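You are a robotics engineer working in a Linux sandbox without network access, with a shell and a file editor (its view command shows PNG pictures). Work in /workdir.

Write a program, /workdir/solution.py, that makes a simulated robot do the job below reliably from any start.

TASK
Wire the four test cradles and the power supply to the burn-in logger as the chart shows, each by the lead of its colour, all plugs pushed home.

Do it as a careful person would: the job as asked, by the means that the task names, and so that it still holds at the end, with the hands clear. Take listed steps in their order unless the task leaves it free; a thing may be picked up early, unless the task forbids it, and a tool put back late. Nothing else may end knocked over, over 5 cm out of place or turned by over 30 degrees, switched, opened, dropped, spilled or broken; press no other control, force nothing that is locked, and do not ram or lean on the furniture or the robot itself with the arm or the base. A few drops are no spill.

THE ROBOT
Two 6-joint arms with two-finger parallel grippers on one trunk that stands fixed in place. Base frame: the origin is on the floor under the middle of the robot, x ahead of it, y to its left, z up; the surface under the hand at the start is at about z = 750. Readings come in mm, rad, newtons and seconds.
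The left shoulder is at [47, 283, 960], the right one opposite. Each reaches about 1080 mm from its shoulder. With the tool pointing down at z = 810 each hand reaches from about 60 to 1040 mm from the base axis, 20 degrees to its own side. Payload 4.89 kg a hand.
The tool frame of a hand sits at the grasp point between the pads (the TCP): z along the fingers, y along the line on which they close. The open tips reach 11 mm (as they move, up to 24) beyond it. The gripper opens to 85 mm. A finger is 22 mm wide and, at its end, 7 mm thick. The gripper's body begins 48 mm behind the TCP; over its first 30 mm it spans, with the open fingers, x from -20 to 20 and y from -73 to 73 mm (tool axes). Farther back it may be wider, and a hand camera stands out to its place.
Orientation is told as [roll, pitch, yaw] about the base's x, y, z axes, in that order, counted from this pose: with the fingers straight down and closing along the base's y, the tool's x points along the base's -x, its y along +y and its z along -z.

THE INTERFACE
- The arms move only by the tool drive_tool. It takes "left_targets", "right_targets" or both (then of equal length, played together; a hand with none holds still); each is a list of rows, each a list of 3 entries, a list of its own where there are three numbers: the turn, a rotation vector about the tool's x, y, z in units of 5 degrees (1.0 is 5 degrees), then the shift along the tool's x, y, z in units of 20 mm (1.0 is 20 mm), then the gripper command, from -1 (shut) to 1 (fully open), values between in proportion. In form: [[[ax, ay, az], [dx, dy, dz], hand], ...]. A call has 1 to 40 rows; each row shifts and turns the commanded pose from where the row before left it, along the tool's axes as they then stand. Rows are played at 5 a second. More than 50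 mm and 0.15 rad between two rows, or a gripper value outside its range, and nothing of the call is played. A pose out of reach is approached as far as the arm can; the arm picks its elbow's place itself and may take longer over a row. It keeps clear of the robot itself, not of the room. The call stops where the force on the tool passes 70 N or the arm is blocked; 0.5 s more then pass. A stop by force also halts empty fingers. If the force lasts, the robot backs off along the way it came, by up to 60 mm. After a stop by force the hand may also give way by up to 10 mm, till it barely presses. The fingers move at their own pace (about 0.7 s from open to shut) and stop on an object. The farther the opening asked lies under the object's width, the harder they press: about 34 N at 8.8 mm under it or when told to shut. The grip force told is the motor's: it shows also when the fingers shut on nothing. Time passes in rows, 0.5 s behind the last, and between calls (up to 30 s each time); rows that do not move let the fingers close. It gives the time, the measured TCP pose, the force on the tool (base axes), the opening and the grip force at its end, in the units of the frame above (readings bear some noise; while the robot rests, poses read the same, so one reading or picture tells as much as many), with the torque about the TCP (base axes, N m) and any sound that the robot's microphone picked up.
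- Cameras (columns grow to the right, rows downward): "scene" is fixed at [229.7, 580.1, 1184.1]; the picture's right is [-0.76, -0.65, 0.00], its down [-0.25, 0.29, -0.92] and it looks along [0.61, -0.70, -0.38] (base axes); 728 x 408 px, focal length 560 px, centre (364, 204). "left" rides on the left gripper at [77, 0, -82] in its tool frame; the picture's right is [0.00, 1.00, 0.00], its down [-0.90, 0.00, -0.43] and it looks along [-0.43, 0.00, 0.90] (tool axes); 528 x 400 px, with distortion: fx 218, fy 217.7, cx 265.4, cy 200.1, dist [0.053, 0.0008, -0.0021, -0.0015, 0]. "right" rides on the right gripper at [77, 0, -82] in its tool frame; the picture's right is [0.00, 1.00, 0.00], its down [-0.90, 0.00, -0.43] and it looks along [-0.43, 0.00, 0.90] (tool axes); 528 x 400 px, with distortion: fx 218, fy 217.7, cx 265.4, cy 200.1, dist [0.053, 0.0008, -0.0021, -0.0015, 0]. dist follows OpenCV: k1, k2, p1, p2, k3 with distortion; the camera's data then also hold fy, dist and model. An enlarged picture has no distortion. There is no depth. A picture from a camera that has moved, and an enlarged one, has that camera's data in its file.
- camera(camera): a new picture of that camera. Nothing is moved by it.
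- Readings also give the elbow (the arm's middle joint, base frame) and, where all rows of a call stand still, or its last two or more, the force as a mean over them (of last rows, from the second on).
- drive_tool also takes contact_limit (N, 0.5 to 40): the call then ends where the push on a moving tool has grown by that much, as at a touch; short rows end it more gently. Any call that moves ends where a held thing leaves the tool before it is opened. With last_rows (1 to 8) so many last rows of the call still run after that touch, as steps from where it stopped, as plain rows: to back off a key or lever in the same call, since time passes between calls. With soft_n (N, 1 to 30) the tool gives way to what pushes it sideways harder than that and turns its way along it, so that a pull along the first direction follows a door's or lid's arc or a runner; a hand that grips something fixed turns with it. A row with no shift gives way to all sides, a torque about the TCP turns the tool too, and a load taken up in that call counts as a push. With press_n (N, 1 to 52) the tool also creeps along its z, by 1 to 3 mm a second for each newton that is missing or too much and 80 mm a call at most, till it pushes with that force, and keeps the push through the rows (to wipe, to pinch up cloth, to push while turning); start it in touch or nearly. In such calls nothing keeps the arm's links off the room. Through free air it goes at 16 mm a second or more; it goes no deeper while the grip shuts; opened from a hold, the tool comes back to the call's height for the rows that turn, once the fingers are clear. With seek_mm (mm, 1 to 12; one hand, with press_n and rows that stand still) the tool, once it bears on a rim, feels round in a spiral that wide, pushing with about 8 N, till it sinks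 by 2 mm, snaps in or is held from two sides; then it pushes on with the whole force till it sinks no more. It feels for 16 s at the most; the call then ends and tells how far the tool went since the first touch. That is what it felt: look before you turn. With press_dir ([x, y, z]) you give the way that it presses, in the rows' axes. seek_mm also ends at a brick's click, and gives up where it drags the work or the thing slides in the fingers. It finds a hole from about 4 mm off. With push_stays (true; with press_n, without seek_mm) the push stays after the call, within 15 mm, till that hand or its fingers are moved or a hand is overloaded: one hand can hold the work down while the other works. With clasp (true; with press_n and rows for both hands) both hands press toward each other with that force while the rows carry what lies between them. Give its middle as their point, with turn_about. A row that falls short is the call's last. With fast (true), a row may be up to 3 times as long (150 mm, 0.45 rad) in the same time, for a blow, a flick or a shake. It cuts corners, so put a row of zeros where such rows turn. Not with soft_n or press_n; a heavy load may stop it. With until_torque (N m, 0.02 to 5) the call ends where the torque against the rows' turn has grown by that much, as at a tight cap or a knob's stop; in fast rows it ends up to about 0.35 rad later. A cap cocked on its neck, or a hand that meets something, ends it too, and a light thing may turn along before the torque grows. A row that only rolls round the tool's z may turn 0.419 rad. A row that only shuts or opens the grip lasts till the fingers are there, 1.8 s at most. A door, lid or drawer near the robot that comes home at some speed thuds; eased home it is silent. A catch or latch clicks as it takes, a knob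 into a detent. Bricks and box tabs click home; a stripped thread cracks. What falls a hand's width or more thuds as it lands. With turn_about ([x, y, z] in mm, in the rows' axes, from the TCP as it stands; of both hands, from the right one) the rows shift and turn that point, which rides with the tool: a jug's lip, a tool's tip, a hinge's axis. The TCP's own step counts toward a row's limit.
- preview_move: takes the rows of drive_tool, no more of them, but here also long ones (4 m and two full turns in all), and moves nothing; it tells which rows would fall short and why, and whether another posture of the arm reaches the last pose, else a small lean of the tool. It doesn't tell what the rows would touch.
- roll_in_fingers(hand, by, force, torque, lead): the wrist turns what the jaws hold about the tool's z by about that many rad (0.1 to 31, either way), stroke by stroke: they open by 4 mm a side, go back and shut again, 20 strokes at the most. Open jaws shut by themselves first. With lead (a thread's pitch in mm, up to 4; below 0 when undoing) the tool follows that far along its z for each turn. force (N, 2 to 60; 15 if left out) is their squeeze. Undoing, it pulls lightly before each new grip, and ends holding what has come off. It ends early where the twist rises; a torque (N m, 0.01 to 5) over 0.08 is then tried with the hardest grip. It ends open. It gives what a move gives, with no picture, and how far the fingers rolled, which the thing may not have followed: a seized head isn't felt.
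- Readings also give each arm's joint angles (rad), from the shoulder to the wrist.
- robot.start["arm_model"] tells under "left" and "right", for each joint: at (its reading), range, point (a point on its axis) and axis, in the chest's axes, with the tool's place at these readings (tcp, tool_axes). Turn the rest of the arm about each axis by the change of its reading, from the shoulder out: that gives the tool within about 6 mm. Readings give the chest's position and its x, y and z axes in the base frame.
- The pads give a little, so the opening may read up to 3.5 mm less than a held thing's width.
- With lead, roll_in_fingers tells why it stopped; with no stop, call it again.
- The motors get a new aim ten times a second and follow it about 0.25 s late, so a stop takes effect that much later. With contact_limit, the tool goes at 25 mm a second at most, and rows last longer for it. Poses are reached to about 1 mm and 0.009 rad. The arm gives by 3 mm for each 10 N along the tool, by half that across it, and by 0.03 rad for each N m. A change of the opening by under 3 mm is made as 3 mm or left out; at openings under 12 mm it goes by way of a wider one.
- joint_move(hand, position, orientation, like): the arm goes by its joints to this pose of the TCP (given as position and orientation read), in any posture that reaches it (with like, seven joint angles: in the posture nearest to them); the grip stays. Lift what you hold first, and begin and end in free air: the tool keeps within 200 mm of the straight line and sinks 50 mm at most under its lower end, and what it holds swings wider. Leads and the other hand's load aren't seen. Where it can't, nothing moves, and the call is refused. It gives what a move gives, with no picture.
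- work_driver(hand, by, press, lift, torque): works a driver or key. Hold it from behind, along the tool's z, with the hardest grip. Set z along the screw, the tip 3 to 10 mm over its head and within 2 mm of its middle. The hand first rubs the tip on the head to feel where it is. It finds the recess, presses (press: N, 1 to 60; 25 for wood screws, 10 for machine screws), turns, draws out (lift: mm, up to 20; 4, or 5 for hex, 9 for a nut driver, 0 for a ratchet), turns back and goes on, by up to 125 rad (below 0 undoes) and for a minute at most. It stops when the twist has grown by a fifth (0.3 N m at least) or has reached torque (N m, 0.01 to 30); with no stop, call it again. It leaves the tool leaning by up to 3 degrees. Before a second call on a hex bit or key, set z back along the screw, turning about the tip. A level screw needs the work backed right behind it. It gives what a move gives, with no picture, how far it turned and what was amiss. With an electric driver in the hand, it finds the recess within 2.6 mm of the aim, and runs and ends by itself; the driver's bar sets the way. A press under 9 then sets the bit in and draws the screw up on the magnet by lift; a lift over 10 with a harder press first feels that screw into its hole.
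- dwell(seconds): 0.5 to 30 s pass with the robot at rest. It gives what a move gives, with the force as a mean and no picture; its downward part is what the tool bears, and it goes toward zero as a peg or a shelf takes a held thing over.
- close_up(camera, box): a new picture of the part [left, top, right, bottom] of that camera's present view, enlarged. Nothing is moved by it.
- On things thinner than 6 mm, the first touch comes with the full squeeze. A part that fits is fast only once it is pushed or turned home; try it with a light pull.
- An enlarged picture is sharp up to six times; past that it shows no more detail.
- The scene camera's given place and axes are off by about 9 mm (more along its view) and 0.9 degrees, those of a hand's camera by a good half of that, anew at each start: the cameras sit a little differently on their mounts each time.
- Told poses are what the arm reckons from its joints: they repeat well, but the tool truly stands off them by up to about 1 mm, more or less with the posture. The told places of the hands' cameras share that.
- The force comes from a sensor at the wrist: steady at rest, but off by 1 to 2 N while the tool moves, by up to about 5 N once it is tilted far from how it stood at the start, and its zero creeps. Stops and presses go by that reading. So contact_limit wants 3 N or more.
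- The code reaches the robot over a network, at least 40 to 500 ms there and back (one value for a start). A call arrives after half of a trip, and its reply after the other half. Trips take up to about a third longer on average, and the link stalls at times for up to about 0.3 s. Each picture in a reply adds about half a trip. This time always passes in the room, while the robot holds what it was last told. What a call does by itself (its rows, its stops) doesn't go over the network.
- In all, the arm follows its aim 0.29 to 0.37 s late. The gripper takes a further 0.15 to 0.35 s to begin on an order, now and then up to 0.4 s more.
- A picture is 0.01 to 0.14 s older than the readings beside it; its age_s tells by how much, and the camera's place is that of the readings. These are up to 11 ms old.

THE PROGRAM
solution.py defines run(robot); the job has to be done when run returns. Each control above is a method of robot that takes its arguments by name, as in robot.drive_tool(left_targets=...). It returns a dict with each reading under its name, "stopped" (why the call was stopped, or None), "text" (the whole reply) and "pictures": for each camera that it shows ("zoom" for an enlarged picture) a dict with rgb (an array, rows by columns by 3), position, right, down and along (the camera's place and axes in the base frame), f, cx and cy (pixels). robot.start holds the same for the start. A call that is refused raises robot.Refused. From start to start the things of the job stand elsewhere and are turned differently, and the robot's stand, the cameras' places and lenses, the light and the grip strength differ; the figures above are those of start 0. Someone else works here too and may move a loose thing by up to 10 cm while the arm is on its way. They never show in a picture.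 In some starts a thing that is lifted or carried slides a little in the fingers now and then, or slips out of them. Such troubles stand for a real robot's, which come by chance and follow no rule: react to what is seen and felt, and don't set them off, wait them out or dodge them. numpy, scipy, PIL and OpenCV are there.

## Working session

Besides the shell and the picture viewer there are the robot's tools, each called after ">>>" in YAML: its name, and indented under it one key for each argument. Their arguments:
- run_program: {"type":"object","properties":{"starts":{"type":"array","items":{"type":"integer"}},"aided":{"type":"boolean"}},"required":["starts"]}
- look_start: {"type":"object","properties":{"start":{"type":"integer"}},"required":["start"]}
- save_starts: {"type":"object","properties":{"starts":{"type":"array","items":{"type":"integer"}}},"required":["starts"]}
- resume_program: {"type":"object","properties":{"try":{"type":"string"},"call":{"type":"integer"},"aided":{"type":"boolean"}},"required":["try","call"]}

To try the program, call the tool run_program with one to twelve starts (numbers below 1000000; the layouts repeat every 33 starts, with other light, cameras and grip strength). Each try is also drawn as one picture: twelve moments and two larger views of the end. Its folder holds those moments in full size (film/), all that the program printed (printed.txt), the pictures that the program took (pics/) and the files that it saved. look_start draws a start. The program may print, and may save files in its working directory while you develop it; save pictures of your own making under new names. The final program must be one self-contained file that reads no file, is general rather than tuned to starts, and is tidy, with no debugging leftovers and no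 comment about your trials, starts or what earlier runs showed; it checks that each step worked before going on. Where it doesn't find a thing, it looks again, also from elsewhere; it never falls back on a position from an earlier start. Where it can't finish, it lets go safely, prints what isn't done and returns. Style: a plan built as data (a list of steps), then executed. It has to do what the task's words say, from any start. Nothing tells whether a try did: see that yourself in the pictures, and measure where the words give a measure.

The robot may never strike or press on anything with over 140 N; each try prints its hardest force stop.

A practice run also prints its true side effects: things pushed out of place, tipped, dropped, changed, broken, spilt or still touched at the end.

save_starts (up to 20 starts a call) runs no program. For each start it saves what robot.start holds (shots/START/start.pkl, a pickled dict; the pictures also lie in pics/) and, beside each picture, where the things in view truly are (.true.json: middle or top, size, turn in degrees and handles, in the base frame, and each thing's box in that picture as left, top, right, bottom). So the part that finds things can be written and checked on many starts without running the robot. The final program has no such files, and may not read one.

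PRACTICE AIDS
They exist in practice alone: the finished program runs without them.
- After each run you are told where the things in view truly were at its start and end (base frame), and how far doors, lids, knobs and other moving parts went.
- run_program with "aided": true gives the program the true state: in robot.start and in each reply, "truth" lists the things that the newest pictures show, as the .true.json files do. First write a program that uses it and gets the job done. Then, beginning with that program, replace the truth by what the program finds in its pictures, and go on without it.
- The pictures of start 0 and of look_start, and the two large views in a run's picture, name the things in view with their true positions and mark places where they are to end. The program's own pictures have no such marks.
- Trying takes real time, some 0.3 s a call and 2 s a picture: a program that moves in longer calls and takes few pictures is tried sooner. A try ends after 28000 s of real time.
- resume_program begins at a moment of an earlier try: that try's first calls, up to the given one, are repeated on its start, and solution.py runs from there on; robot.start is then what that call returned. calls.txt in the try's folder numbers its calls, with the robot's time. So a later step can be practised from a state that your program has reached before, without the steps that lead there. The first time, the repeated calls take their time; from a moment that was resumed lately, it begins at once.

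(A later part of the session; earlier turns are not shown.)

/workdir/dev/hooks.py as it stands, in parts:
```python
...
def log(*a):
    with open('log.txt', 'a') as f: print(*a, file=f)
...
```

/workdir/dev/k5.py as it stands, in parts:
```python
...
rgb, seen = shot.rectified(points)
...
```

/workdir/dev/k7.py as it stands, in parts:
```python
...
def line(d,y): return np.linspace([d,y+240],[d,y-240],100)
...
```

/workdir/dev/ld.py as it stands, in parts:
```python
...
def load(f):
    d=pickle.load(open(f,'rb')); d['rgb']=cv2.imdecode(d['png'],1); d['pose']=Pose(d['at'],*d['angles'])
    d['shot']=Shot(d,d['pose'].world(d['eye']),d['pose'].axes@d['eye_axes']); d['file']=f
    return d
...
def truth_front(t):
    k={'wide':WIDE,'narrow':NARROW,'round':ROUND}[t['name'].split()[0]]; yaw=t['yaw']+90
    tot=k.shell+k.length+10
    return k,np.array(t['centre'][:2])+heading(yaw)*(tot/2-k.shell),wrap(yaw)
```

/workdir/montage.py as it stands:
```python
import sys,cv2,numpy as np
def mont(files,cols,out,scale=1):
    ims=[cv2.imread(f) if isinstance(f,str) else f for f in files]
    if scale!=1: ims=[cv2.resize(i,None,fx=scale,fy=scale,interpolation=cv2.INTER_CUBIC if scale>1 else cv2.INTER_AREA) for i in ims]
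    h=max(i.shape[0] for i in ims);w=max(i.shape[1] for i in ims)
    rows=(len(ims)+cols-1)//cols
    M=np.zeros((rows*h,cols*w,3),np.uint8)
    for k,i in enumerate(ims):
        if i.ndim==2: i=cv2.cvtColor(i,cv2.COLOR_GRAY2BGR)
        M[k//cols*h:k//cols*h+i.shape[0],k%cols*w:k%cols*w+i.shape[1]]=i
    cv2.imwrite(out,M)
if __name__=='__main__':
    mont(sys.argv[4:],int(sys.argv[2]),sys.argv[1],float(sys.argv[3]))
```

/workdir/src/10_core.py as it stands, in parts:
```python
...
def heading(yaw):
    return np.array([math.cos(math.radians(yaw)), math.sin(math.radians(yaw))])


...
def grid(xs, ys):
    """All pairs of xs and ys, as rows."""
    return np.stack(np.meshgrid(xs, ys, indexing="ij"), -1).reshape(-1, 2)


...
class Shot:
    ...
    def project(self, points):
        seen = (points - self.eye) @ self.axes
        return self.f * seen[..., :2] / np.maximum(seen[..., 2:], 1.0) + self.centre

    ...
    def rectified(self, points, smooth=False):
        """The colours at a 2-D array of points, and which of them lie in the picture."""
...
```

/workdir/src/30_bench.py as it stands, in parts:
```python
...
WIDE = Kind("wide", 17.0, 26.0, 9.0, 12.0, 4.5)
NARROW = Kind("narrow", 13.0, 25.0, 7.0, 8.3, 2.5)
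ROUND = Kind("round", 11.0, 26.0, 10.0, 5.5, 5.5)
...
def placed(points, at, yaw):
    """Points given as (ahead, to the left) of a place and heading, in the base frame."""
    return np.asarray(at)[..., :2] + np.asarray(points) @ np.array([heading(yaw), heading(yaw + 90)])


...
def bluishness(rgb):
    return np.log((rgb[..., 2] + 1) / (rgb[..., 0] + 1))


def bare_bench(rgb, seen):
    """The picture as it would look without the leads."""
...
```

>>> run_program:
  starts: [33,35,38]
  aided: true

```text
start 33: the program ran to its end; ended at 666 s after 371 calls; force stops 0; side effects: none; picture: runs/018_start33/film.png
truly, at the start (base frame, mm): black lead middle [814.0, 78.0, 752.0]; round black plug middle [809.0, 299.0, 754.0], turned 1.0 degrees; round black plug middle [820.0, -144.0, 754.0], turned -179.0 degrees; red lead middle [782.0, 10.0, 752.0]; narrow red plug middle [781.0, 230.0, 754.0], turned 0.0 degrees; wide red plug middle [782.0, -211.0, 754.0], turned -180.0 degrees; blue lead middle [731.0, 3.0, 752.0]; narrow blue plug middle [736.0, 223.0, 754.0], turned -1.0 degrees; wide blue plug middle [725.0, -219.0, 754.0], turned 179.0 degrees; yellow lead middle [699.0, -151.0, 752.0]; wide yellow plug middle [712.0, 70.0, 754.0], turned -3.0 degrees; narrow yellow plug middle [686.0, -371.0, 754.0], turned 177.0 degrees; white lead middle [632.0, -48.0, 752.0]; wide white plug middle [629.0, 174.0, 754.0], turned 1.0 degrees; narrow white plug middle [636.0, -268.0, 754.0], turned -179.0 degrees
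truly, at the end (base frame, mm): black lead middle [757.0, 157.0, 769.0]; round black plug middle [842.0, 310.0, 792.0], turned -90.0 degrees; round black plug middle [841.0, 5.0, 791.0], turned -91.0 degrees; red lead middle [752.0, 65.0, 769.0]; narrow red plug middle [840.0, 209.0, 792.0], turned -90.0 degrees; wide red plug middle [841.0, -78.0, 792.0], turned -90.0 degrees; blue lead middle [730.0, 27.0, 770.0]; narrow blue plug middle [840.0, 104.0, 792.0], turned -90.0 degrees; wide blue plug middle [841.0, -39.0, 792.0], turned -90.0 degrees; yellow lead middle [727.0, -201.0, 771.0]; wide yellow plug middle [841.0, -156.0, 792.0], turned -90.0 degrees; narrow yellow plug middle [840.0, -255.0, 792.0], turned -90.0 degrees; white lead middle [741.0, -237.0, 770.0]; wide white plug middle [841.0, -117.0, 792.0], turned -90.0 degrees; narrow white plug middle [840.0, -360.0, 792.0], turned -90.0 degrees; scroll wheel middle [920.0, -255.0, 830.0], turned to -0.0 degrees (shut 0.0, open 360.0)
truly, parts that move: scroll wheel turns from 0 (shut) to 360 (open) degrees: -0 at the start, -0 to -0 on the way, -0 at the end; right mouse button turns from 0 (shut) to 1 (open) degrees: -0 at the start, -0 to -0 on the way, -0 at the end; left mouse button turns from 0 (shut) to 1 (open) degrees: -0 at the start, -0 to -0 on the way, -0 at the end

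start 35: the program ran to its end; ended at 817 s after 374 calls; force stops 0; side effects: none; picture: runs/018_start35/film.png
truly, at the start (base frame, mm): black lead middle [792.0, 25.0, 753.0]; round black plug middle [773.0, 244.0, 755.0], turned 2.0 degrees; round black plug middle [788.0, -194.0, 754.0], turned -180.0 degrees; red lead middle [812.0, -179.0, 752.0]; narrow red plug middle [818.0, 41.0, 754.0], turned -2.0 degrees; wide red plug middle [804.0, -400.0, 754.0], turned 178.0 degrees; blue lead middle [766.0, 81.0, 752.0]; narrow blue plug middle [798.0, 299.0, 754.0], turned -5.0 degrees; wide blue plug middle [740.0, -138.0, 754.0], turned 172.0 degrees; yellow lead middle [696.0, -203.0, 752.0]; wide yellow plug middle [703.0, 19.0, 754.0], turned -2.0 degrees; narrow yellow plug middle [688.0, -423.0, 754.0], turned 178.0 degrees; white lead middle [670.0, -33.0, 752.0]; wide white plug middle [692.0, 188.0, 754.0], turned -5.0 degrees; narrow white plug middle [649.0, -252.0, 754.0], turned 175.0 degrees; scroll wheel middle [920.0, -360.0, 830.0], turned to -0.0 degrees (shut 0.0, open 360.0)
truly, at the end (base frame, mm): black lead middle [757.0, 157.0, 769.0]; round black plug middle [842.0, 310.0, 792.0], turned -90.0 degrees; round black plug middle [842.0, 5.0, 792.0], turned -90.0 degrees; red lead middle [752.0, 64.0, 769.0]; narrow red plug middle [840.0, 209.0, 792.0], turned -90.0 degrees; wide red plug middle [841.0, -78.0, 792.0], turned -90.0 degrees; blue lead middle [729.0, 26.0, 770.0]; narrow blue plug middle [839.0, 104.0, 792.0], turned -90.0 degrees; wide blue plug middle [841.0, -39.0, 792.0], turned -90.0 degrees; yellow lead middle [727.0, -201.0, 771.0]; wide yellow plug middle [841.0, -156.0, 792.0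], turned -90.0 degrees; narrow yellow plug middle [840.0, -255.0, 792.0], turned -90.0 degrees; white lead middle [741.0, -237.0, 770.0]; wide white plug middle [841.0, -117.0, 792.0], turned -90.0 degrees; narrow white plug middle [840.0, -360.0, 792.0], turned -90.0 degrees; scroll wheel middle [920.0, -255.0, 830.0], turned to -0.0 degrees (shut 0.0, open 360.0)
truly, parts that move: scroll wheel turns from 0 (shut) to 360 (open) degrees: -0 at the start, -0 to -0 on the way, -0 at the end; right mouse button turns from 0 (shut) to 1 (open) degrees: -0 at the start, -0 to -0 on the way, -0 at the end; left mouse button turns from 0 (shut) to 1 (open) degrees: -0 at the start, -0 to -0 on the way, -0 at the end; yellow thumb button slides from 0 (shut) to 1 (open) mm: -0 at the start, -0 to -0 on the way, -0 at the end

start 38: the program ran to its end; ended at 1459 s after 800 calls; force stops 0; side effects: none; picture: runs/018_start38/film.png
truly, at the start (base frame, mm): black lead middle [811.0, 41.0, 752.0]; round black plug middle [808.0, 263.0, 754.0], turned 0.0 degrees; round black plug middle [814.0, -180.0, 754.0], turned -179.0 degrees; red lead middle [772.0, -115.0, 753.0]; narrow red plug middle [779.0, 93.0, 754.0], turned -24.0 degrees; wide red plug middle [762.0, -330.0, 754.0], turned 174.0 degrees; blue lead middle [739.0, 48.0, 752.0]; narrow blue plug middle [739.0, 268.0, 754.0], turned 0.0 degrees; wide blue plug middle [734.0, -174.0, 757.0], turned 178.0 degrees; yellow lead middle [769.0, -64.0, 753.0]; wide yellow plug middle [822.0, 151.0, 755.0], turned -15.0 degrees; narrow yellow plug middle [716.0, -277.0, 754.0], turned 166.0 degrees; white lead middle [657.0, -75.0, 752.0]; wide white plug middle [678.0, 145.0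, 754.0], turned -5.0 degrees; narrow white plug middle [636.0, -295.0, 754.0], turned 175.0 degrees; scroll wheel middle [921.0, 210.0, 830.0], turned to -0.0 degrees (shut 0.0, open 360.0)
truly, at the end (base frame, mm): black lead middle [744.0, 171.0, 760.0]; round black plug middle [714.0, 388.0, 754.0], turned 1.0 degrees; round black plug middle [842.0, 5.0, 792.0], turned -90.0 degrees; red lead middle [797.0, 19.0, 787.0]; narrow red plug middle [839.0, 207.0, 792.0], turned -81.0 degrees; wide red plug middle [841.0, -80.0, 792.0], turned -86.0 degrees; blue lead middle [730.0, 28.0, 771.0]; narrow blue plug middle [840.0, 104.0, 792.0], turned -90.0 degrees; wide blue plug middle [841.0, -39.0, 792.0], turned -90.0 degrees; yellow lead middle [748.0, -271.0, 763.0]; wide yellow plug middle [841.0, -156.0, 792.0], turned -93.0 degrees; narrow yellow plug middle [676.0, -473.0, 756.0], turned -81.0 degrees; white lead middle [743.0, -255.0, 769.0]; wide white plug middle [841.0, -117.0, 792.0], turned -89.0 degrees; narrow white plug middle [840.0, -361.0, 792.0], turned -90.0 degrees; scroll wheel middle [920.0, -255.0, 830.0], turned to -0.0 degrees (shut 0.0, open 360.0)
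truly, parts that move: scroll wheel turns from 0 (shut) to 360 (open) degrees: -0 at the start, -0 to -0 on the way, -0 at the end; right mouse button turns from 0 (shut) to 1 (open) degrees: -0 at the start, -0 to -0 on the way, -0 at the end; left mouse button turns from 0 (shut) to 1 (open) degrees: -0 at the start, -0 to -0 on the way, -0 at the end; yellow thumb button slides from 0 (shut) to 1 (open) mm: -0 at the start, -0 to -0 on the way, -0 at the end
not done: a round plug of the black lead is not in its socket
not done: a narrow plug of the yellow lead is not in its socket
```

```bash
cd /workdir && python sm.py 'runs/018_*'; grep make_plan runs/018_*/log.txt; cat blk.sh dev/vf.py dev/ov.py
```

```text
33(0) 10/10: W= B= Y= K=r10 R= Kr+ Kl+ Ww+ Wn+ Rw+ Rn+ Yw+ Yn+ Bw+ Bn+ real=951
35(2) 10/10: W= Y= K= R=r10 B= Kr+ Kl+ Ww+ Wn+ Rw+ Rn+ Yw+ Yn+ Bw+ Bn+ real=1058
38(5) 8/10: B= W= R= Y=D#93 Y=D#115 Y=r13!:MISS#137 Y=r13!:MISS#155 Y=r15!:MISS#174 K=D#191 K=^D#214 K=:GONE#237 K=:GONE#245 K=:GONE#253 Kr+ Kl:GONE#284 Kl:GONE#291 Kl:GONE#298 Kl:GONE#305 Kl:GONE#312 Ww+ Wn+ Rw+ Rn+ YwFr15:MISS#409 YwFr13:MISS#426 Yw+r13h~#445 YnF(8.8)eT#479 YnF(9.2)eT#498 YnF(8.8)e#517 YnF(8.8)eT#535 YnF(8.8)eT#554 Bw+ Bn+ Kl:GONE#620 Kl:GONE#627 Kl:GONE#634 Kl:GONE#641 YnF(9.2)e#648 YnF(9.2)eT#666 YnF(8.8)r6eT#685 YnF(9.2)r6e#704 Kl:GONE#722 Kl:GONE#729 Kl:GONE#736 YnF(8.8)^eT#743 YnF(8.8)eT#762 YnF(9.2)r10e#781 real=2033
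runs/018_start33/log.txt:> make_plan white>R190 blue>L236 yellow>R236 black>L140 red>L190 (0.0s)
runs/018_start35/log.txt:> make_plan white>R190 yellow>R236 black>L140 red>L190 blue>L236 (0.0s)
runs/018_start38/log.txt:> make_plan blue>L236 white>R190 red>L190 yellow>R236 black>L140 (0.0s)
#!/bin/sh
# blk.sh RUN start call [width] : the log of one attempt
awk -v n="=== #$3 " 'index($0,n)==1{p=1;print;next} /^=== /{p=0} p' runs/$1_start$2/log.txt | grep -v -E "pic p|> survey" | sed -E 's/ +/ /g; s/\[ /[/g; s/contact_limit/cl/; s/the tool //g' | cut -c1-${4:-170}
exec(open('/workdir/dev/ld.py').read())
import re
# usage: vf.py RUNPREFIX cols start:call ...   close picture of that attempt, with plug and fingers; robot at the bottom
ims=[]
for a in sys.argv[3:]:
    st,n=a.split(':'); run='runs/%s_start%s'%(sys.argv[1],st)
    L=open(run+'/log.txt').read(); blk=L[L.index('=== #%s '%n):]; blk=blk[:blk.find('\n===',5)] if '\n===' in blk[5:] else blk
    pic=re.search(r'pic (p\d+_look_closely_.)',blk)
    if not pic: continue
    d=load(run+'/'+pic[1]+'.pk'); im=bgr(d['rgb']); sh=d['shot']
    def poly(P,c): cv2.polylines(im,[np.round(sh.project(np.array(P))*16).astype('i4')],True,c,1,cv2.LINE_AA,4)
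    m=re.search(r'> close (.)-(\w+)\((\S+),(\S+),(\S+)\|(\d.\d+)( EDGE)?',blk); txt=''
    if m:
        k=dict(w=WIDE,n=NARROW,r=ROUND)[m[1]]; w=9 if m[7] else k.width; txt=m[1]+' '+m[6]+(m[7] or '')
        P=placed([[0,w/2],[-k.length,w/2],[-k.length,-w/2],[0,-w/2],[k.shell+4,0]],np.array([float(m[3]),float(m[4])]),float(m[5]))
        poly(np.c_[P,[754.5]*5],(255,0,255))
        g=re.findall(r'> grip \S+ (\w+) (\w+) w(\d+) open(\S+) \[(.*?)\] \[(.*?)\]',blk[m.end():])
        if g:
            g=g[-1]; pose=Pose(np.array(g[4].split(),float),*np.array(g[5].split(),float)); txt+=' %s r%.0f p%.0f'%(g[1],*pose.angles[:2])
            for s in (1,-1): poly(pose.world([[x,s*(float(g[3])/2+y),finger_length(float(g[2]))] for x,y in ((-11,0),(11,0),(11,7),(-11,7))]),(255,255,0))
    im=np.ascontiguousarray(im[::-1,::-1][30:370,50:478]); r=re.search(r'!!! do: (.*)',blk)
    cv2.putText(im,a+' '+txt,(4,14),0,0.5,(0,255,0),1); cv2.putText(im,r[1] if r else '',(4,332),0,0.5,(0,255,0),1); ims.append(im)
mont(ims,int(sys.argv[2]),'v/a.png',0.93)
exec(open('/workdir/dev/ld.py').read())
import re
# usage: ov.py RUN cols scale start:call ...  top view stitched from the survey pictures at or before that call
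ims=[]
for a in sys.argv[4:]:
    st,n=a.split(':'); run='runs/%s_start%s'%(sys.argv[1],st)
    fs=sorted(glob.glob(run+'/p*_survey_?.pk'),key=lambda f:int(re.search(r'/p(\d+)_',f)[1])); fs=[f for f in fs if int(re.search(r'/p(\d+)_',f)[1])<=int(n)][-2:]
    ds=[load(f) for f in fs]; mid=np.mean([d['shot'].eye for d in ds],0); face=mid[0]+175
    X,Y=np.meshgrid(face+25-np.arange(310.),mid[1]+520-np.arange(1040.),indexing='ij'); P=np.dstack([X,Y,np.full(X.shape,754.)])
    out=np.zeros(X.shape+(3,),'f4'); best=np.full(X.shape,1e9)
    for d in ds:
        rgb,seen=d['shot'].rectified(P); dist=np.hypot(X-d['shot'].eye[0],Y-d['shot'].eye[1]); use=seen&(dist<best); out[use]=rgb[use]; best[use]=dist[use]
    ims.append(bgr(out*1.25,a))
mont(ims,int(sys.argv[2]),'v/a.png',float(sys.argv[3]))
```

View /workdir/runs/018_start38/film.png

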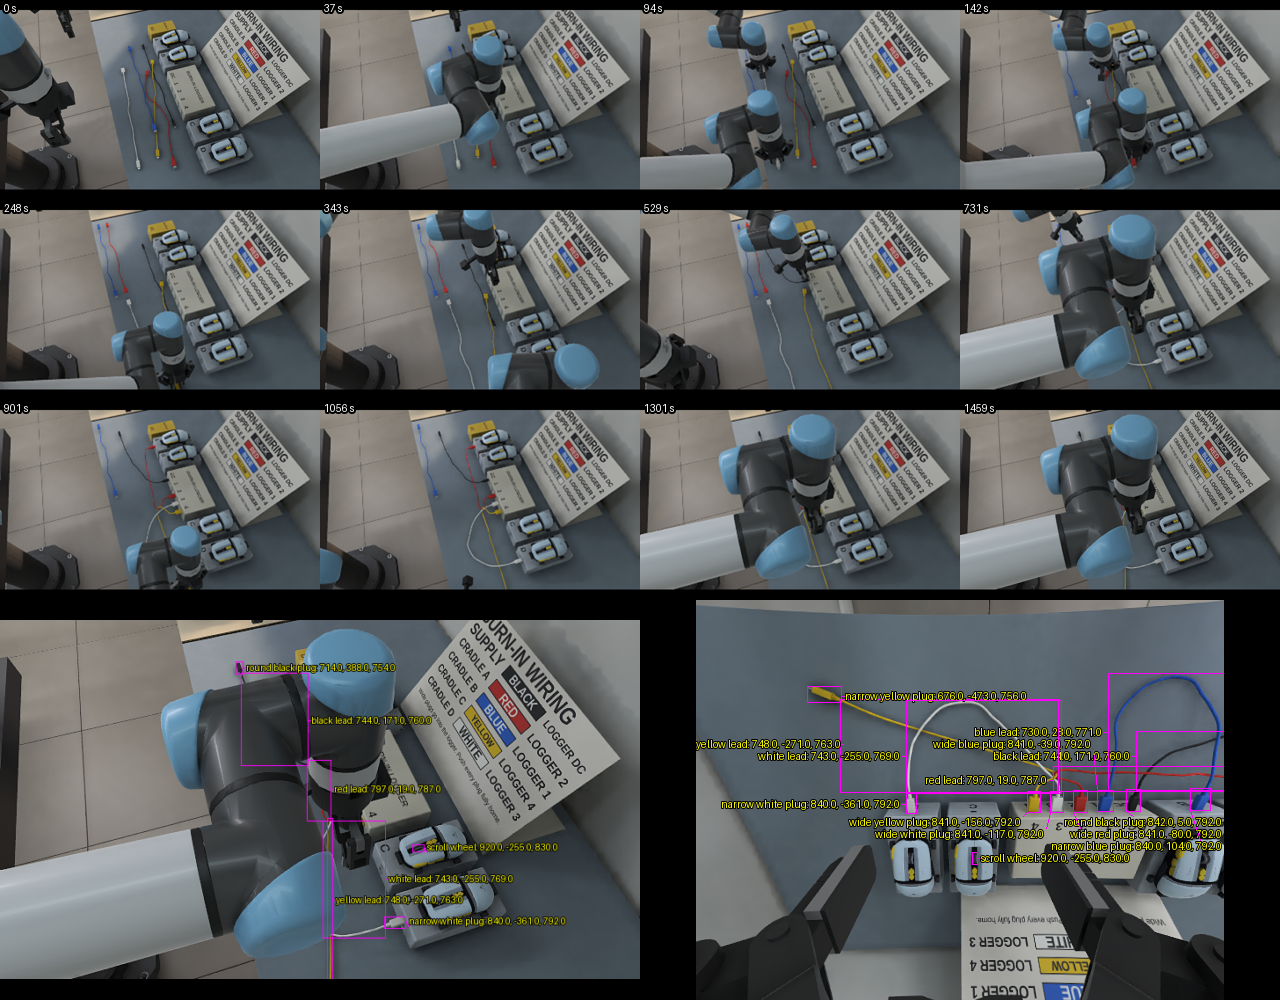

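```bash
cd /workdir && sed -i 's/<=int(n)\]\[-2:\]/<=int(n)][-4:]/' dev/ov.py && python dev/ov.py 018 2 0.62 38:93 38:115 38:137 38:191 38:214 38:237 38:284 38:409 && for n in 93 115 137 191 214 237 284; do ./blk.sh 018 38 $n 150 | grep -v '^ #'; done
```

```text
=== #93 t=186 real=252 step yellow lay y=-252 depth 236
> close w-yellow(825,164,75|0.92)
> close n-yellow(713,-292,-104|0.89)
> best (0.4s) left shift w17 open21.5 [813.6 144.4 778. ] [-15. 0. 75.] h0 cost 39.7
> best (0.1s) right shift w13 open22.0 [717.7 -271.6 776.3] [0. -15. -104.] h0 cost 8.0
> close n-yellow(713,-292,-104|0.89)
> best (0.1s) right shift w13 open22.0 [717.9 -271.6 776.3] [0. -15. -104.] h0 cost 8.0
> grip right shift w13 open22.0 [717.9 -271.6 776.3] [0. -15. -104.] h0 cost 8.0
> took 13.2 [-15.1 0. 25.9]
> spot (0.1s) [746. -406. 776.] [0. -15. -90.] pull 130
> put_down None [85.1, 18.7]
=== #115 t=229 real=309 step yellow lay y=-252 depth 236
> close w-yellow(829,29,78|0.92)
> close n-yellow(746,-428,-89|0.90)
> best (0.4s) left shift w17 open21.5 [819.3 16.7 778. ] [-15. 0. 77.] h0 cost 37.8
> best (0.1s) right shift w13 open22.0 [745.5 -404.4 776.6] [0. -22. -89.] h0 cost 8.9
> close n-yellow(747,-428,-88|0.89)
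> best (0.1s) right shift w13 open22.0 [745.8 -404.1 776.6] [0. -22. -88.] h0 cost 8.9
> grip right shift w13 open22.0 [745.8 -404.1 776.6] [0. -22. -88.] h0 cost 8.9
> took 13.2 [-13.5 0. 28.9]
> spot (0.1s) [791. -475. 777.] [0. -22. -76.] pull 130
> put_down None [85.1, 18.7]
=== #137 t=270 real=363 step yellow lay y=-252 depth 236
> close w-yellow(827,-38,80|0.89)
> close n-yellow(797,-498,-75|0.91)
> best (0.4s) left shift w17 open23.5 [817.6 -51.1 777.8] [-13. 0. 81.] h0 cost 37.8
> best (0.1s) right shift w13 open22.0 [792.8 -480.8 775.6] [0. -8. -75.] h0 cost 8.9
> grip left shift w17 open23.5 [817.6 -51.1 777.8] [-13. 0. 81.] h0 cost 37.8
> grip right shift w13 open22.0 [792.8 -480.8 775.6] [0. -8. -75.] h0 cost 8.9
!!! do: the fingers missed the plug
=== #191 t=367 real=487 step black lay y=252 depth 140
> close r-black(807,276,90|0.80)
> close r-black(813,-194,-90|0.89)
> best (0.1s) left shift w11 open20.0 [805.7 267.5 776.3] [0. -15. -90.] h0 cost 9.0
> best (0.4s) right shift w11 open20.0 [810.4 -180. 775.9] [6. 0. -90.] h0 cost 34.2
> close r-black(808,276,90|0.81)
> best (0.1s) left shift w11 open17.5 [806.5 267.6 776.3] [0. -15. -91.] h0 cost 10.0
> grip left shift w11 open17.5 [806.5 267.6 776.3] [0. -15. -91.] h0 cost 10.0
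> took 10.8 [13.6 0. 19.2]
> spot (0.1s) [792. 401. 776.] [0. -15. -87.] pull 130
> put_down None [16.7, 85.1]
=== #214 t=412 real=557 step black lay y=252 depth 140
> close r-black(793,409,92|0.62)
> close r-black(809,-57,-86|0.83)
> best (0.2s) left shift w11 open20.0 [793.8 394.7 778.9] [0. 0. 92.] h5 cost 12.5
> best (0.5s) None
> close r-black(793,409,91|0.61)
> best (0.2s) left shift w11 open20.0 [793.3 394.7 778.9] [0. 0. 91.] h5 cost 12.5
> grip left shift w11 open20.0 [793.3 394.7 778.9] [0. 0. 91.] h5 cost 12.5
> took 11.2 [-14.7 0. 24.4]
> spot (0.1s) [705. 479. 779.] [0. 0. 113.] pull 130
> put_down None [16.7, 85.1]
=== #237 t=460 real=623 step black lay y=252 depth 140
!!! do: the plug is not where it was
=== #284 t=533 real=704 step black round y=310
> best (0.2s) left FIRM w11 open20.0 [713.3 378.7 776.3] [0. -15. 90.] h0 cost 2.6
!!! do: the plug is not where it was
```

View /workdir/v/a.png

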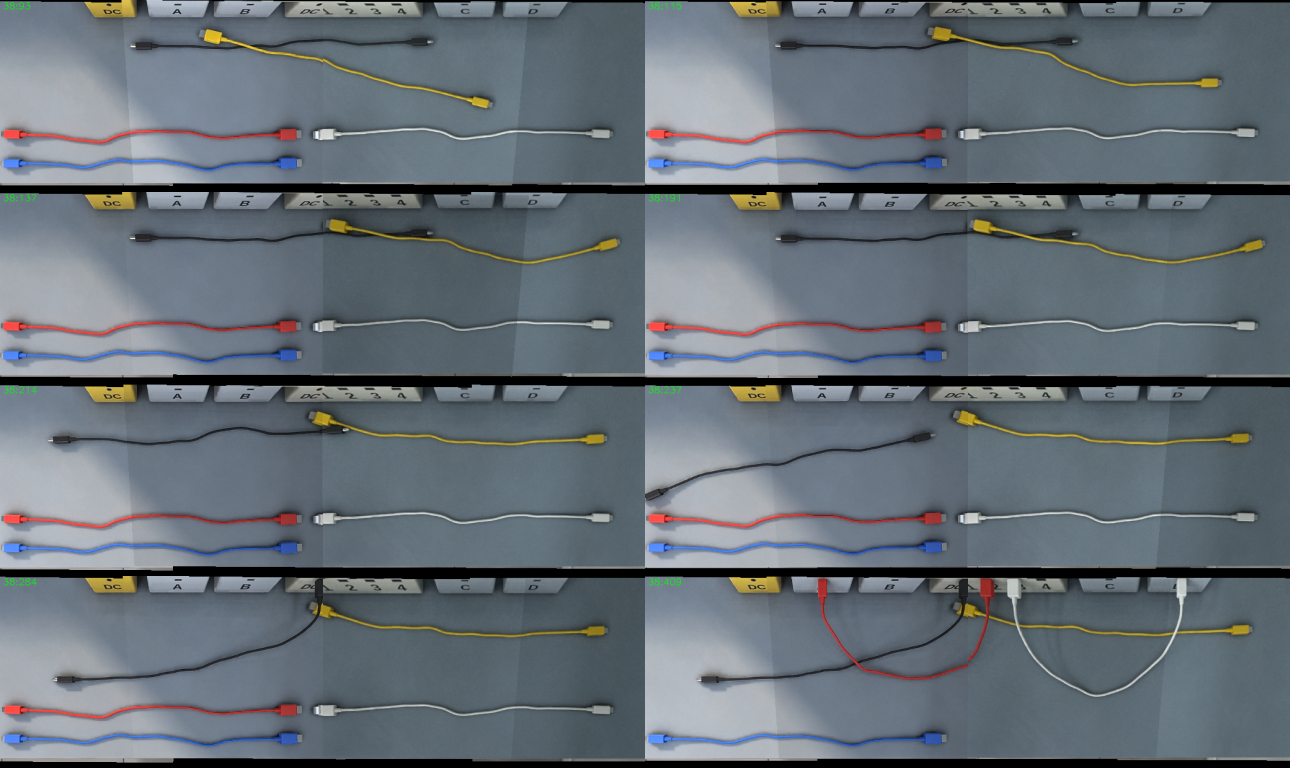

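```bash
cd /workdir && ./blk.sh 018 38 137 200; ./blk.sh 018 38 409 200;  ./blk.sh 018 38 445 200 | head -24; cat dev/ld.py; python dev/vf.py 018 3 38:137 38:284 38:409 38:237 38:445 38:479
```

```text
=== #137 t=270 real=363 step yellow lay y=-252 depth 236
 #138 277.1 l 8 [842.9, -48.2, 905.0] [-0.2 -9.7 0.1] F [0.1, -0.2, 1.3] gap 85.1 0.1 
 #138 277.1 r 8 [842.7, -487.0, 897.9] [-0.1 0.1 -0.2] F [-1.1, 0.0, 0.1] gap 85.1 0.1 
> close w-yellow(827,-38,80|0.89)
> close n-yellow(797,-498,-75|0.91)
> best (0.4s) left shift w17 open23.5 [817.6 -51.1 777.8] [-13. 0. 81.] h0 cost 37.8
> best (0.1s) right shift w13 open22.0 [792.8 -480.8 775.6] [0. -8. -75.] h0 cost 8.9
> grip left shift w17 open23.5 [817.6 -51.1 777.8] [-13. 0. 81.] h0 cost 37.8
> grip right shift w13 open22.0 [792.8 -480.8 775.6] [0. -8. -75.] h0 cost 8.9
 #141 282.0 l 13 [817.7, -50.7, 833.0] [-12.9 -0.1 80.6] F [0.3, 0.1, 0.8] gap 23.5 0.1 
 #141 282.0 r 13 [793.0, -480.4, 830.7] [0.3 -7.8 -74.9] F [-1.2, 0.3, 0.3] gap 22.0 0.1 
 #142 285.7 l 2 [817.4, -51.6, 784.3] [-12.9 -0.1 80.6] F [0.6, -0.4, 1.2] gap 23.5 0.2 {'cl': 6.0} 
 #143 287.3 l 4 [817.5, -51.8, 783.0] [-13.4 -0.1 80.7] F [-0.4, -0.4, 1.6] gap 23.5 0.1 {'cl': 6.0} stopped in row 4 (left hand): the force on changed by as much as w 
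 #144 288.7 l 4 [817.2, -51.8, 782.8] [-13. 0.2 80.3] F [-1.9, 0.2, 1.6] gap 23.1 0.1 {'cl': 6.0} stopped in row 4 (left hand): the force on changed by as much as w 
 #145 290.4 l 2 [817.2, -51.9, 783.1] [-13. 0.2 80.3] F [0.2, -0.2, 1.8] gap 19.1 0.1 
 #146 292.5 l 6 [804.1, -49.2, 781.9] [-6.4 -0.2 80.2] F [-0.1, -0.2, 1.5] gap 19.1 0.2 {'cl': 15} 
 #147 294.3 l 2 [804.0, -49.0, 781.4] [-6.3 0.3 80.2] F [0.4, 0.0, 0.8] gap 0.0 26.7 
!!! do: the fingers missed the plug
 #148 296.0 l 2 [804.0, -49.0, 781.4] [-6.3 0.3 80.2] F [0.4, 0.0, 0.9] gap 5.9 0.2 
 #148 296.0 r 2 [792.8, -480.4, 830.7] [0.3 -7.8 -74.9] F [-1.2, 0.4, -0.1] gap 27.9 0.1 
 #149 297.9 l 1 [803.6, -49.0, 806.1] [-6.3 0.3 80.2] F [0.3, -0.1, 1.3] gap 5.9 0.1 {'cl': 8} 
 #149 297.9 r 1 [792.5, -480.3, 855.9] [0.3 -7.8 -74.9] F [-1.2, -0.2, -1.6] gap 27.9 0.0 {'cl': 8} 
 #150 299.2 l 2 [794.2, -49.2, 875.9] [-6.3 0.3 80.2] F [0.6, -0.5, -0.3] gap 5.9 0.1 
 #150 299.2 r 2 [793.3, -480.5, 925.7] [0.3 -7.8 -74.9] F [-0.6, -0.6, -0.8] gap 27.9 0.0 
 #151 302.6 l 11 [746.2, 227.2, 1048.2] [0.3 0.1 0.1] F [0.2, -0.9, 0.4] gap 85.1 0.1 
 #151 302.6 r 11 [752.9, -277.5, 1043.6] [0.1 0. 0.2] F [-1.5, -0.3, 0.1] gap 85.1 0.0 
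=== #409 t=752 real=967 step yellow wide y=-157
> best (0.7s) right shift w17 open21.5 [815.5 -33.6 778. ] [15. 0. -105.] h0 cost 18.2
 #410 757.9 l 8 [429.6, 339.0, 1040.2] [0. 0. 0.1] F [-0.4, -2.2, 1.3] gap 84.7 0.0 
 #411 760.2 r 7 [849.3, -27.4, 902.9] [0.1 -10. -0.1] F [-1.6, 0.1, -0.5] gap 85.1 0.0 
> close w-yellow(830,-13,72|0.93)
> best (0.2s) right FIRM w17 open21.5 [818.8 -27.1 778. ] [-15. 0. 72.] h0 cost 8.4
> grip right FIRM w17 open21.5 [818.8 -27.1 778. ] [-15. 0. 72.] h0 cost 8.4
 #413 764.1 r 12 [819.1, -28.0, 833.2] [-15.2 0.2 72. ] F [-2.4, 0.3, -1.2] gap 21.6 0.1 
 #414 767.0 r 2 [819.4, -27.1, 784.1] [-15.2 0.2 71.9] F [-2.2, -0.1, -0.6] gap 21.6 0.1 {'cl': 6.0} 
 #415 768.7 r 4 [818.6, -27.0, 776.8] [-15.4 -0.4 71.9] F [-3.3, 0.2, -0.1] gap 21.6 0.1 {'cl': 6.0} 
 #416 770.1 r 2 [818.8, -27.1, 776.4] [-15. -0.4 71.9] F [-1.4, -0.2, 1.6] gap 18.5 0.7 
 #417 772.2 r 6 [807.5, -22.7, 779.4] [-8.1 -0.1 71.9] F [1.7, -2.8, 7.0] gap 19.1 2.9 {'cl': 15} 
 #418 773.9 r 2 [804.2, -21.5, 779.0] [-7.5 -0.2 72. ] F [-6.1, 0.0, 8.9] gap 0.0 27.7 
!!! do: the fingers missed the plug
 #419 776.1 r 2 [804.3, -21.7, 780.3] [-7.5 -0.2 72.1] F [-1.8, -0.4, 2.4] gap 5.9 0.0 
 #420 778.0 r 1 [805.6, -22.9, 799.5] [-7.4 -0.2 72. ] F [-2.2, -0.1, -1.4] gap 5.9 0.1 {'cl': 8} 
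 #421 779.3 r 2 [794.6, -22.6, 869.2] [-7.4 -0.3 72. ] F [-2.0, -0.6, -0.9] gap 5.9 0.1 
 #422 783.1 l 10 [747.6, 229.3, 1047.6] [0.1 0.1 0.1] F [-1.2, -2.8, 0.8] gap 84.7 0.0 
 #422 783.1 r 10 [754.2, -276.5, 1045.1] [-0.1 0.3 0.2] F [-1.5, -0.6, -1.1] gap 85.1 0.1 
=== #445 t=816 real=1028 step yellow wide y=-157
> best (0.2s) right FIRM w17 open26.0 [815.2 -27.6 778.1] [-13. 0. 76.] h0 cost 11.7
 #446 821.0 l 8 [430.4, 340.1, 1039.3] [0. -0.1 0.1] F [-0.2, -3.1, 1.0] gap 84.7 0.1 
 #447 823.4 r 7 [845.7, -25.6, 901.5] [-0.3 -9.7 -0.1] F [-1.3, -1.0, -1.0] gap 85.1 0.0 
> close w-yellow(825,-11,76|0.92)
> best (0.2s) right FIRM w17 open23.5 [816.7 -26.4 777.8] [-13. 0. 75.] h0 cost 10.7
> grip right FIRM w17 open23.5 [816.7 -26.4 777.8] [-13. 0. 75.] h0 cost 10.7
 #449 828.4 r 13 [816.6, -26.4, 832.1] [-12.9 0.2 75.2] F [-1.0, -0.2, -0.8] gap 24.0 0.1 
 #450 831.2 r 2 [816.3, -26.6, 783.0] [-12.8 -0.3 75.7] F [-1.8, -0.9, -1.1] gap 24.0 0.1 {'cl': 6.0} 
 #451 832.9 r 4 [816.4, -26.5, 777.5] [-13.4 0. 75.7] F [-5.7, -1.1, 2.2] gap 23.5 0.0 {'cl': 6.0} 
 #452 834.6 r 2 [816.8, -26.7, 775.3] [-13. -0.1 75.7] F [-1.7, -0.5, -1.4] gap 19.6 0.0 
 #453 836.7 r 6 [802.6, -23.1, 774.5] [-6.6 -0.1 75.7] F [-1.3, 0.0, -1.0] gap 19.6 0.2 {'cl': 15} 
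 #454 838.4 r 2 [802.7, -23.1, 774.6] [-6.6 -0.1 75.7] F [-1.3, -0.3, -0.9] gap 17.6 36.7 
> took 17.6 [-17.2 0. 20.6]
 #455 841.6 r 2 [802.8, -23.0, 831.7] [-6.6 -0.1 75.7] F [-0.3, 0.3, -2.3] gap 17.6 36.8 {'cl': 6.0} 
 #456 843.2 r 1 [785.1, -22.8, 832.1] [-6.7 -0.1 75.7] F [-0.5, 0.8, -0.8] gap 17.6 36.5 {'cl': 6.0} 
 #457 845.9 r 9 [783.6, -49.3, 831.5] [-1.2 0.3 15. ] F [-0.9, 0.7, -0.9] gap 17.6 36.9 {'cl': 6.0} 
 #458 851.1 r 3 [777.5, -157.1, 829.0] [-0.2 -0.2 -0.1] F [-1.0, 1.1, -1.8] gap 17.6 36.8 {'cl': 6.0} 
 #459 853.4 r 1 [806.9, -157.5, 814.6] [-0.2 -0.1 -0.1] F [-2.1, 1.6, -1.5] gap 17.6 36.7 {'cl': 6.0} 
 #460 854.9 r 1 [821.8, -157.0, 811.3] [-0.2 -0.1 -0.1] F [-0.9, 0.0, -0.9] gap 17.6 36.7 {'cl': 6.0} 
> push [-17.22 0. 20.61] -0.1
 #461 856.4 r 3 [826.2, -157.3, 810.5] [0.3 -0.2 -0.1] F [-1.7, 0.5, -0.7] gap 17.6 36.4 
 #462 858.6 r 10 [831.5, -156.9, 810.3] [0.1 0.2 -0.2] F [-1.2, 0.3, -1.9] gap 17.6 37.3 {'cl': 15} stopped in row 8 (right hand): the force on changed by as much as 
 #463 860.8 r 7 [834.3, -156.6, 811.2] [-0.1 0.6 -0.4] F [-5.7, 0.4, 0.2] gap 17.2 36.4 {'cl': 25} stopped in row 7 (right hand): the force on changed by as much as 
import glob,pickle,sys,os
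sys.path.insert(0,'/workdir')
exec(''.join(open(f).read() for f in sorted(glob.glob('/workdir/src/*.py'))))
from montage import mont
np.set_printoptions(precision=2, suppress=True, linewidth=170)
def load(f):
    d=pickle.load(open(f,'rb')); d['rgb']=cv2.imdecode(d['png'],1); d['pose']=Pose(d['at'],*d['angles'])
    d['shot']=Shot(d,d['pose'].world(d['eye']),d['pose'].axes@d['eye_axes']); d['file']=f
    return d
def bgr(im,text=None):
    im=np.clip(im,0,255).astype('u1'); im=np.ascontiguousarray(im[...,::-1]) if im.ndim==3 else cv2.cvtColor(im,cv2.COLOR_GRAY2BGR)
    if text: cv2.putText(im,str(text),(4,14),0,0.5,(0,255,0),1)
    return im
SHOW={'red':(255,0,0),'yellow':(255,255,0),'blue':(0,80,255),'white':(255,255,255),'black':(0,255,0),'blend':(160,0,160)}
def showmap(b,plugs=(),text=None):
    im=sum(b.likeness[c][...,None]*SHOW[c] for c in SHOW)+b.top[...,None]*np.array([35,35,35.])
    im=bgr(im,text)
    for p in plugs:
        k=p.kind; P=placed([[0,k.width/2],[-k.length,k.width/2],[-k.length,-k.width/2],[0,-k.width/2],[k.shell+4,0]],p.at,p.yaw)-b.corner
        cv2.polylines(im,[np.round(P[:,::-1]*16).astype('i4')],True,(255,0,255),1,cv2.LINE_AA,4)
    return im
def truth_front(t):
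    k={'wide':WIDE,'narrow':NARROW,'round':ROUND}[t['name'].split()[0]]; yaw=t['yaw']+90
    tot=k.shell+k.length+10
    return k,np.array(t['centre'][:2])+heading(yaw)*(tot/2-k.shell),wrap(yaw)
```

View /workdir/v/a.png

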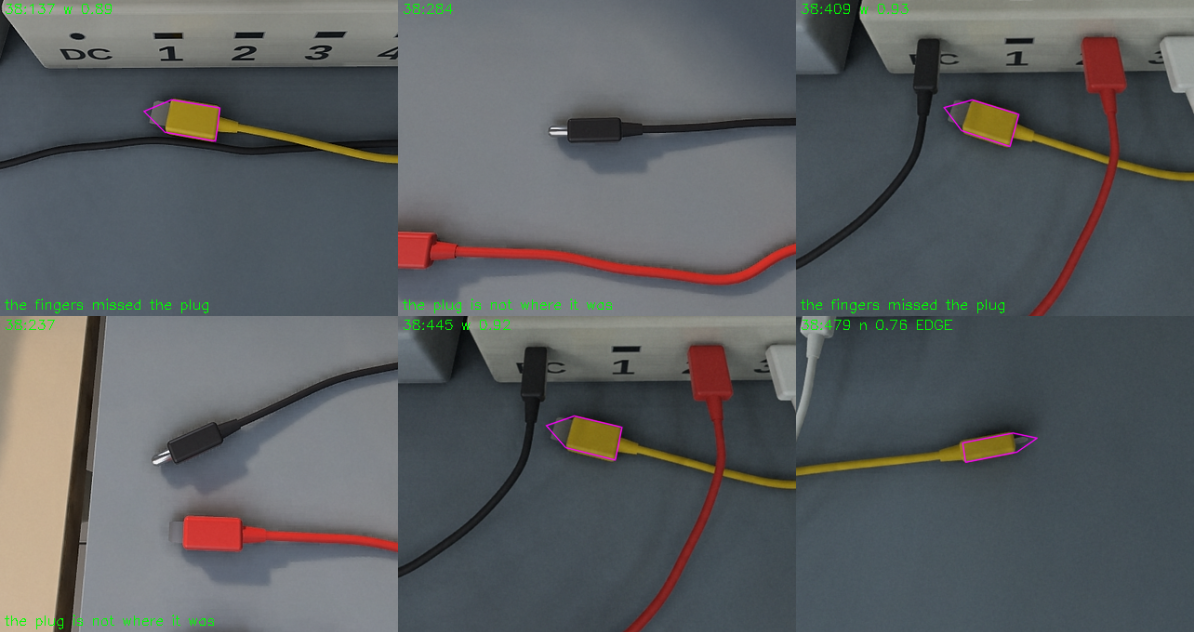

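```bash
cd /workdir && ls runs | cut -c1-3 | uniq -c | tr '\n' ' '; cat > dev/c1.py <<'EOF'
exec(open('/workdir/dev/ld.py').read())
import re
from multiprocessing import Pool
def one(f):
    d=load(f); out=[]
    if not d.get('truth'): return out
    sh=d['shot']
    T=d['truth']; T=T if isinstance(T,list) else T.get('things',T)
    for t in T:
        n=t['name'].split()
        if n[-1]!='plug' or n[1] not in('black','white') or t['centre'][2]>755.2: continue
        k,at,yaw=truth_front(t); mid=placed([-k.length/2,0],at,yaw)
        px=sh.project(np.append(mid,754.5)); H,W=sh.rgb.shape[:2]
        if not(0.3*W<px[0]<0.7*W and 0.3*H<px[1]<0.7*H): continue
        out.append((f,n[1],k.name,at,yaw))
    return out
fs=sorted(glob.glob('runs/*/p*_look_closely_?.pk'))
with Pool(8) as p: R=sum(p.map(one,fs),[])
print(len(fs),len(R),Counter(r[1] for r in R)); pickle.dump(R,open('dev/bw.pk','wb'))
EOF
nproc; python dev/c1.py
```

```text
      1 003       1 004       1 005       1 006       3 007       1 008       1 009       1 010      12 011       2 012      12 013      12 014      12 015      12 016      11 017       3 018 2
610 205 Counter({'black': 139, 'white': 66})
```

```bash
cd /workdir && cat > dev/c2.py <<'EOF'
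exec(open('/workdir/dev/ld.py').read())
import matplotlib; matplotlib.use('Agg'); import matplotlib.pyplot as plt
R=pickle.load(open('dev/bw.pk','rb')); rows=[]
for f,c,kn,at,yaw in R:
    d=load(f); sh=d['shot']; k=dict(w=WIDE,n=NARROW,r=ROUND)[kn[0]]; mid=placed([-k.length/2,0],at,yaw)
    P=np.dstack([mid+np.indices((150,200)).transpose(1,2,0)-[75,100],np.full((150,200),754.5)])
    rgb,seen=sh.rectified(P,True); bg=bare_bench(rgb,seen)
    light=(np.log(rgb+8)-np.log(bg+8)).mean(2); neu=bluishness(bg)-bluishness(rgb)
    a,s=np.moveaxis(placed(P[...,:2]-mid,[0,0],-yaw) if 0 else (P[...,:2]-mid)@np.array([heading(yaw),heading(yaw+90)]).T,-1,0)
    ins=(abs(a)<9)&(abs(s)<3); out=(abs(a)<10)&(abs(s)>k.width/2+3)&(abs(s)<k.width/2+7)
    side=min((out&(s>0),out&(s<0)),key=lambda m:np.median(light[m]))
    rows.append((c=='black',np.median(light[ins]),np.median(neu[ins]),np.median(light[side]),np.median(neu[side]),bg[75,100].mean()))
rows=np.array(rows); fig,ax=plt.subplots(1,2,figsize=(12,5))
for j in (0,1):
    r=rows[rows[:,0]==1-j]; ax[j].scatter(r[:,1],r[:,2],c=r[:,5],marker='o',cmap='jet'); ax[j].scatter(r[:,3],r[:,4],c=r[:,5],marker='x',cmap='jet'); ax[j].grid(); ax[j].set_ylim(-0.3,0.45)
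plt.tight_layout(); plt.savefig('v/a.png',dpi=85)
EOF
python dev/c2.py 2>&1 | tail -3
```

```text
    import matplotlib; matplotlib.use('Agg'); import matplotlib.pyplot as plt
    ^^^^^^^^^^^^^^^^^
ModuleNotFoundError: No module named 'matplotlib'
```

View /workdir/v/a.png

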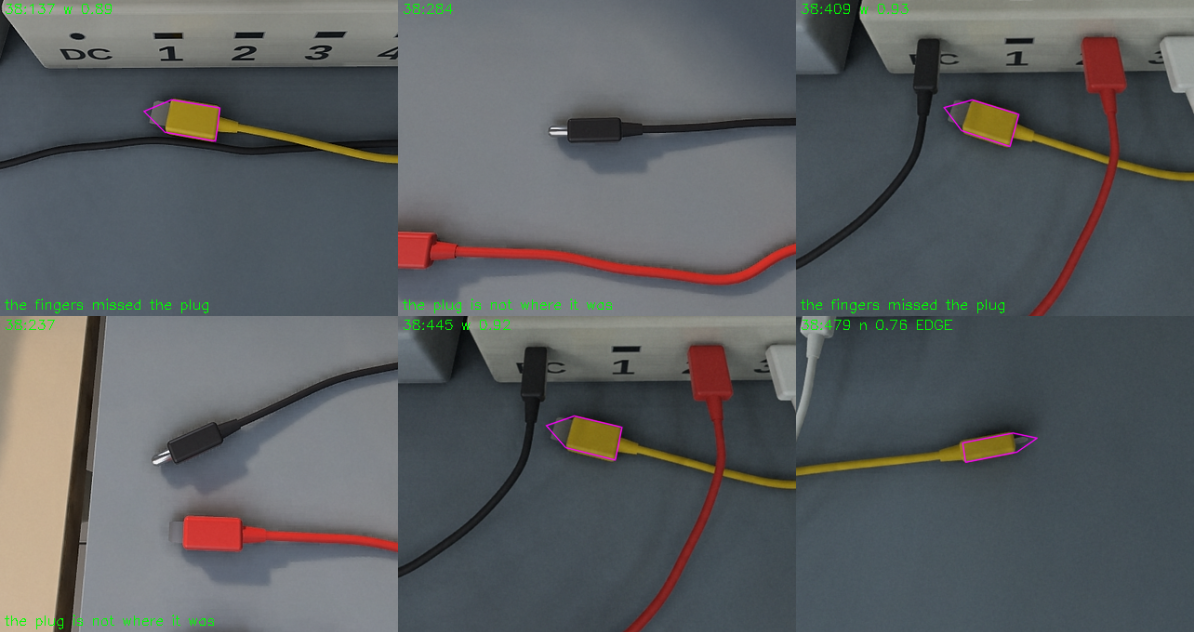

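```bash
cd /workdir && sed -i '/matplotlib/d; /^rows=np.array(rows)/,$d' dev/c2.py && cat >> dev/c2.py <<'EOF'
rows=np.array(rows); im=np.full((400,1000,3),255,'u1')
def px(l,n): return int(600+l*380),int(250-n*500)
for l in np.arange(-1.4,1.01,0.2): cv2.line(im,px(l,-.3),px(l,.5),(220,220,220)); cv2.putText(im,'%.1f'%l,px(l,-.28),0,0.4,(0,0,0))
for n in np.arange(-.2,.5,0.1): cv2.line(im,px(-1.6,n),px(1.1,n),(220,220,220)); cv2.putText(im,'%.1f'%n,px(-1.56,n),0,0.4,(0,0,0))
for r in rows:
    cv2.circle(im,px(r[1],r[2]),3,(0,0,0) if r[0] else (0,150,0),-1); cv2.drawMarker(im,px(r[3],r[4]),(0,0,255),1,6)
cv2.imwrite('v/a.png',im)
EOF
python dev/c2.py 2>&1 | tail -3
```

```text
(no output)
```

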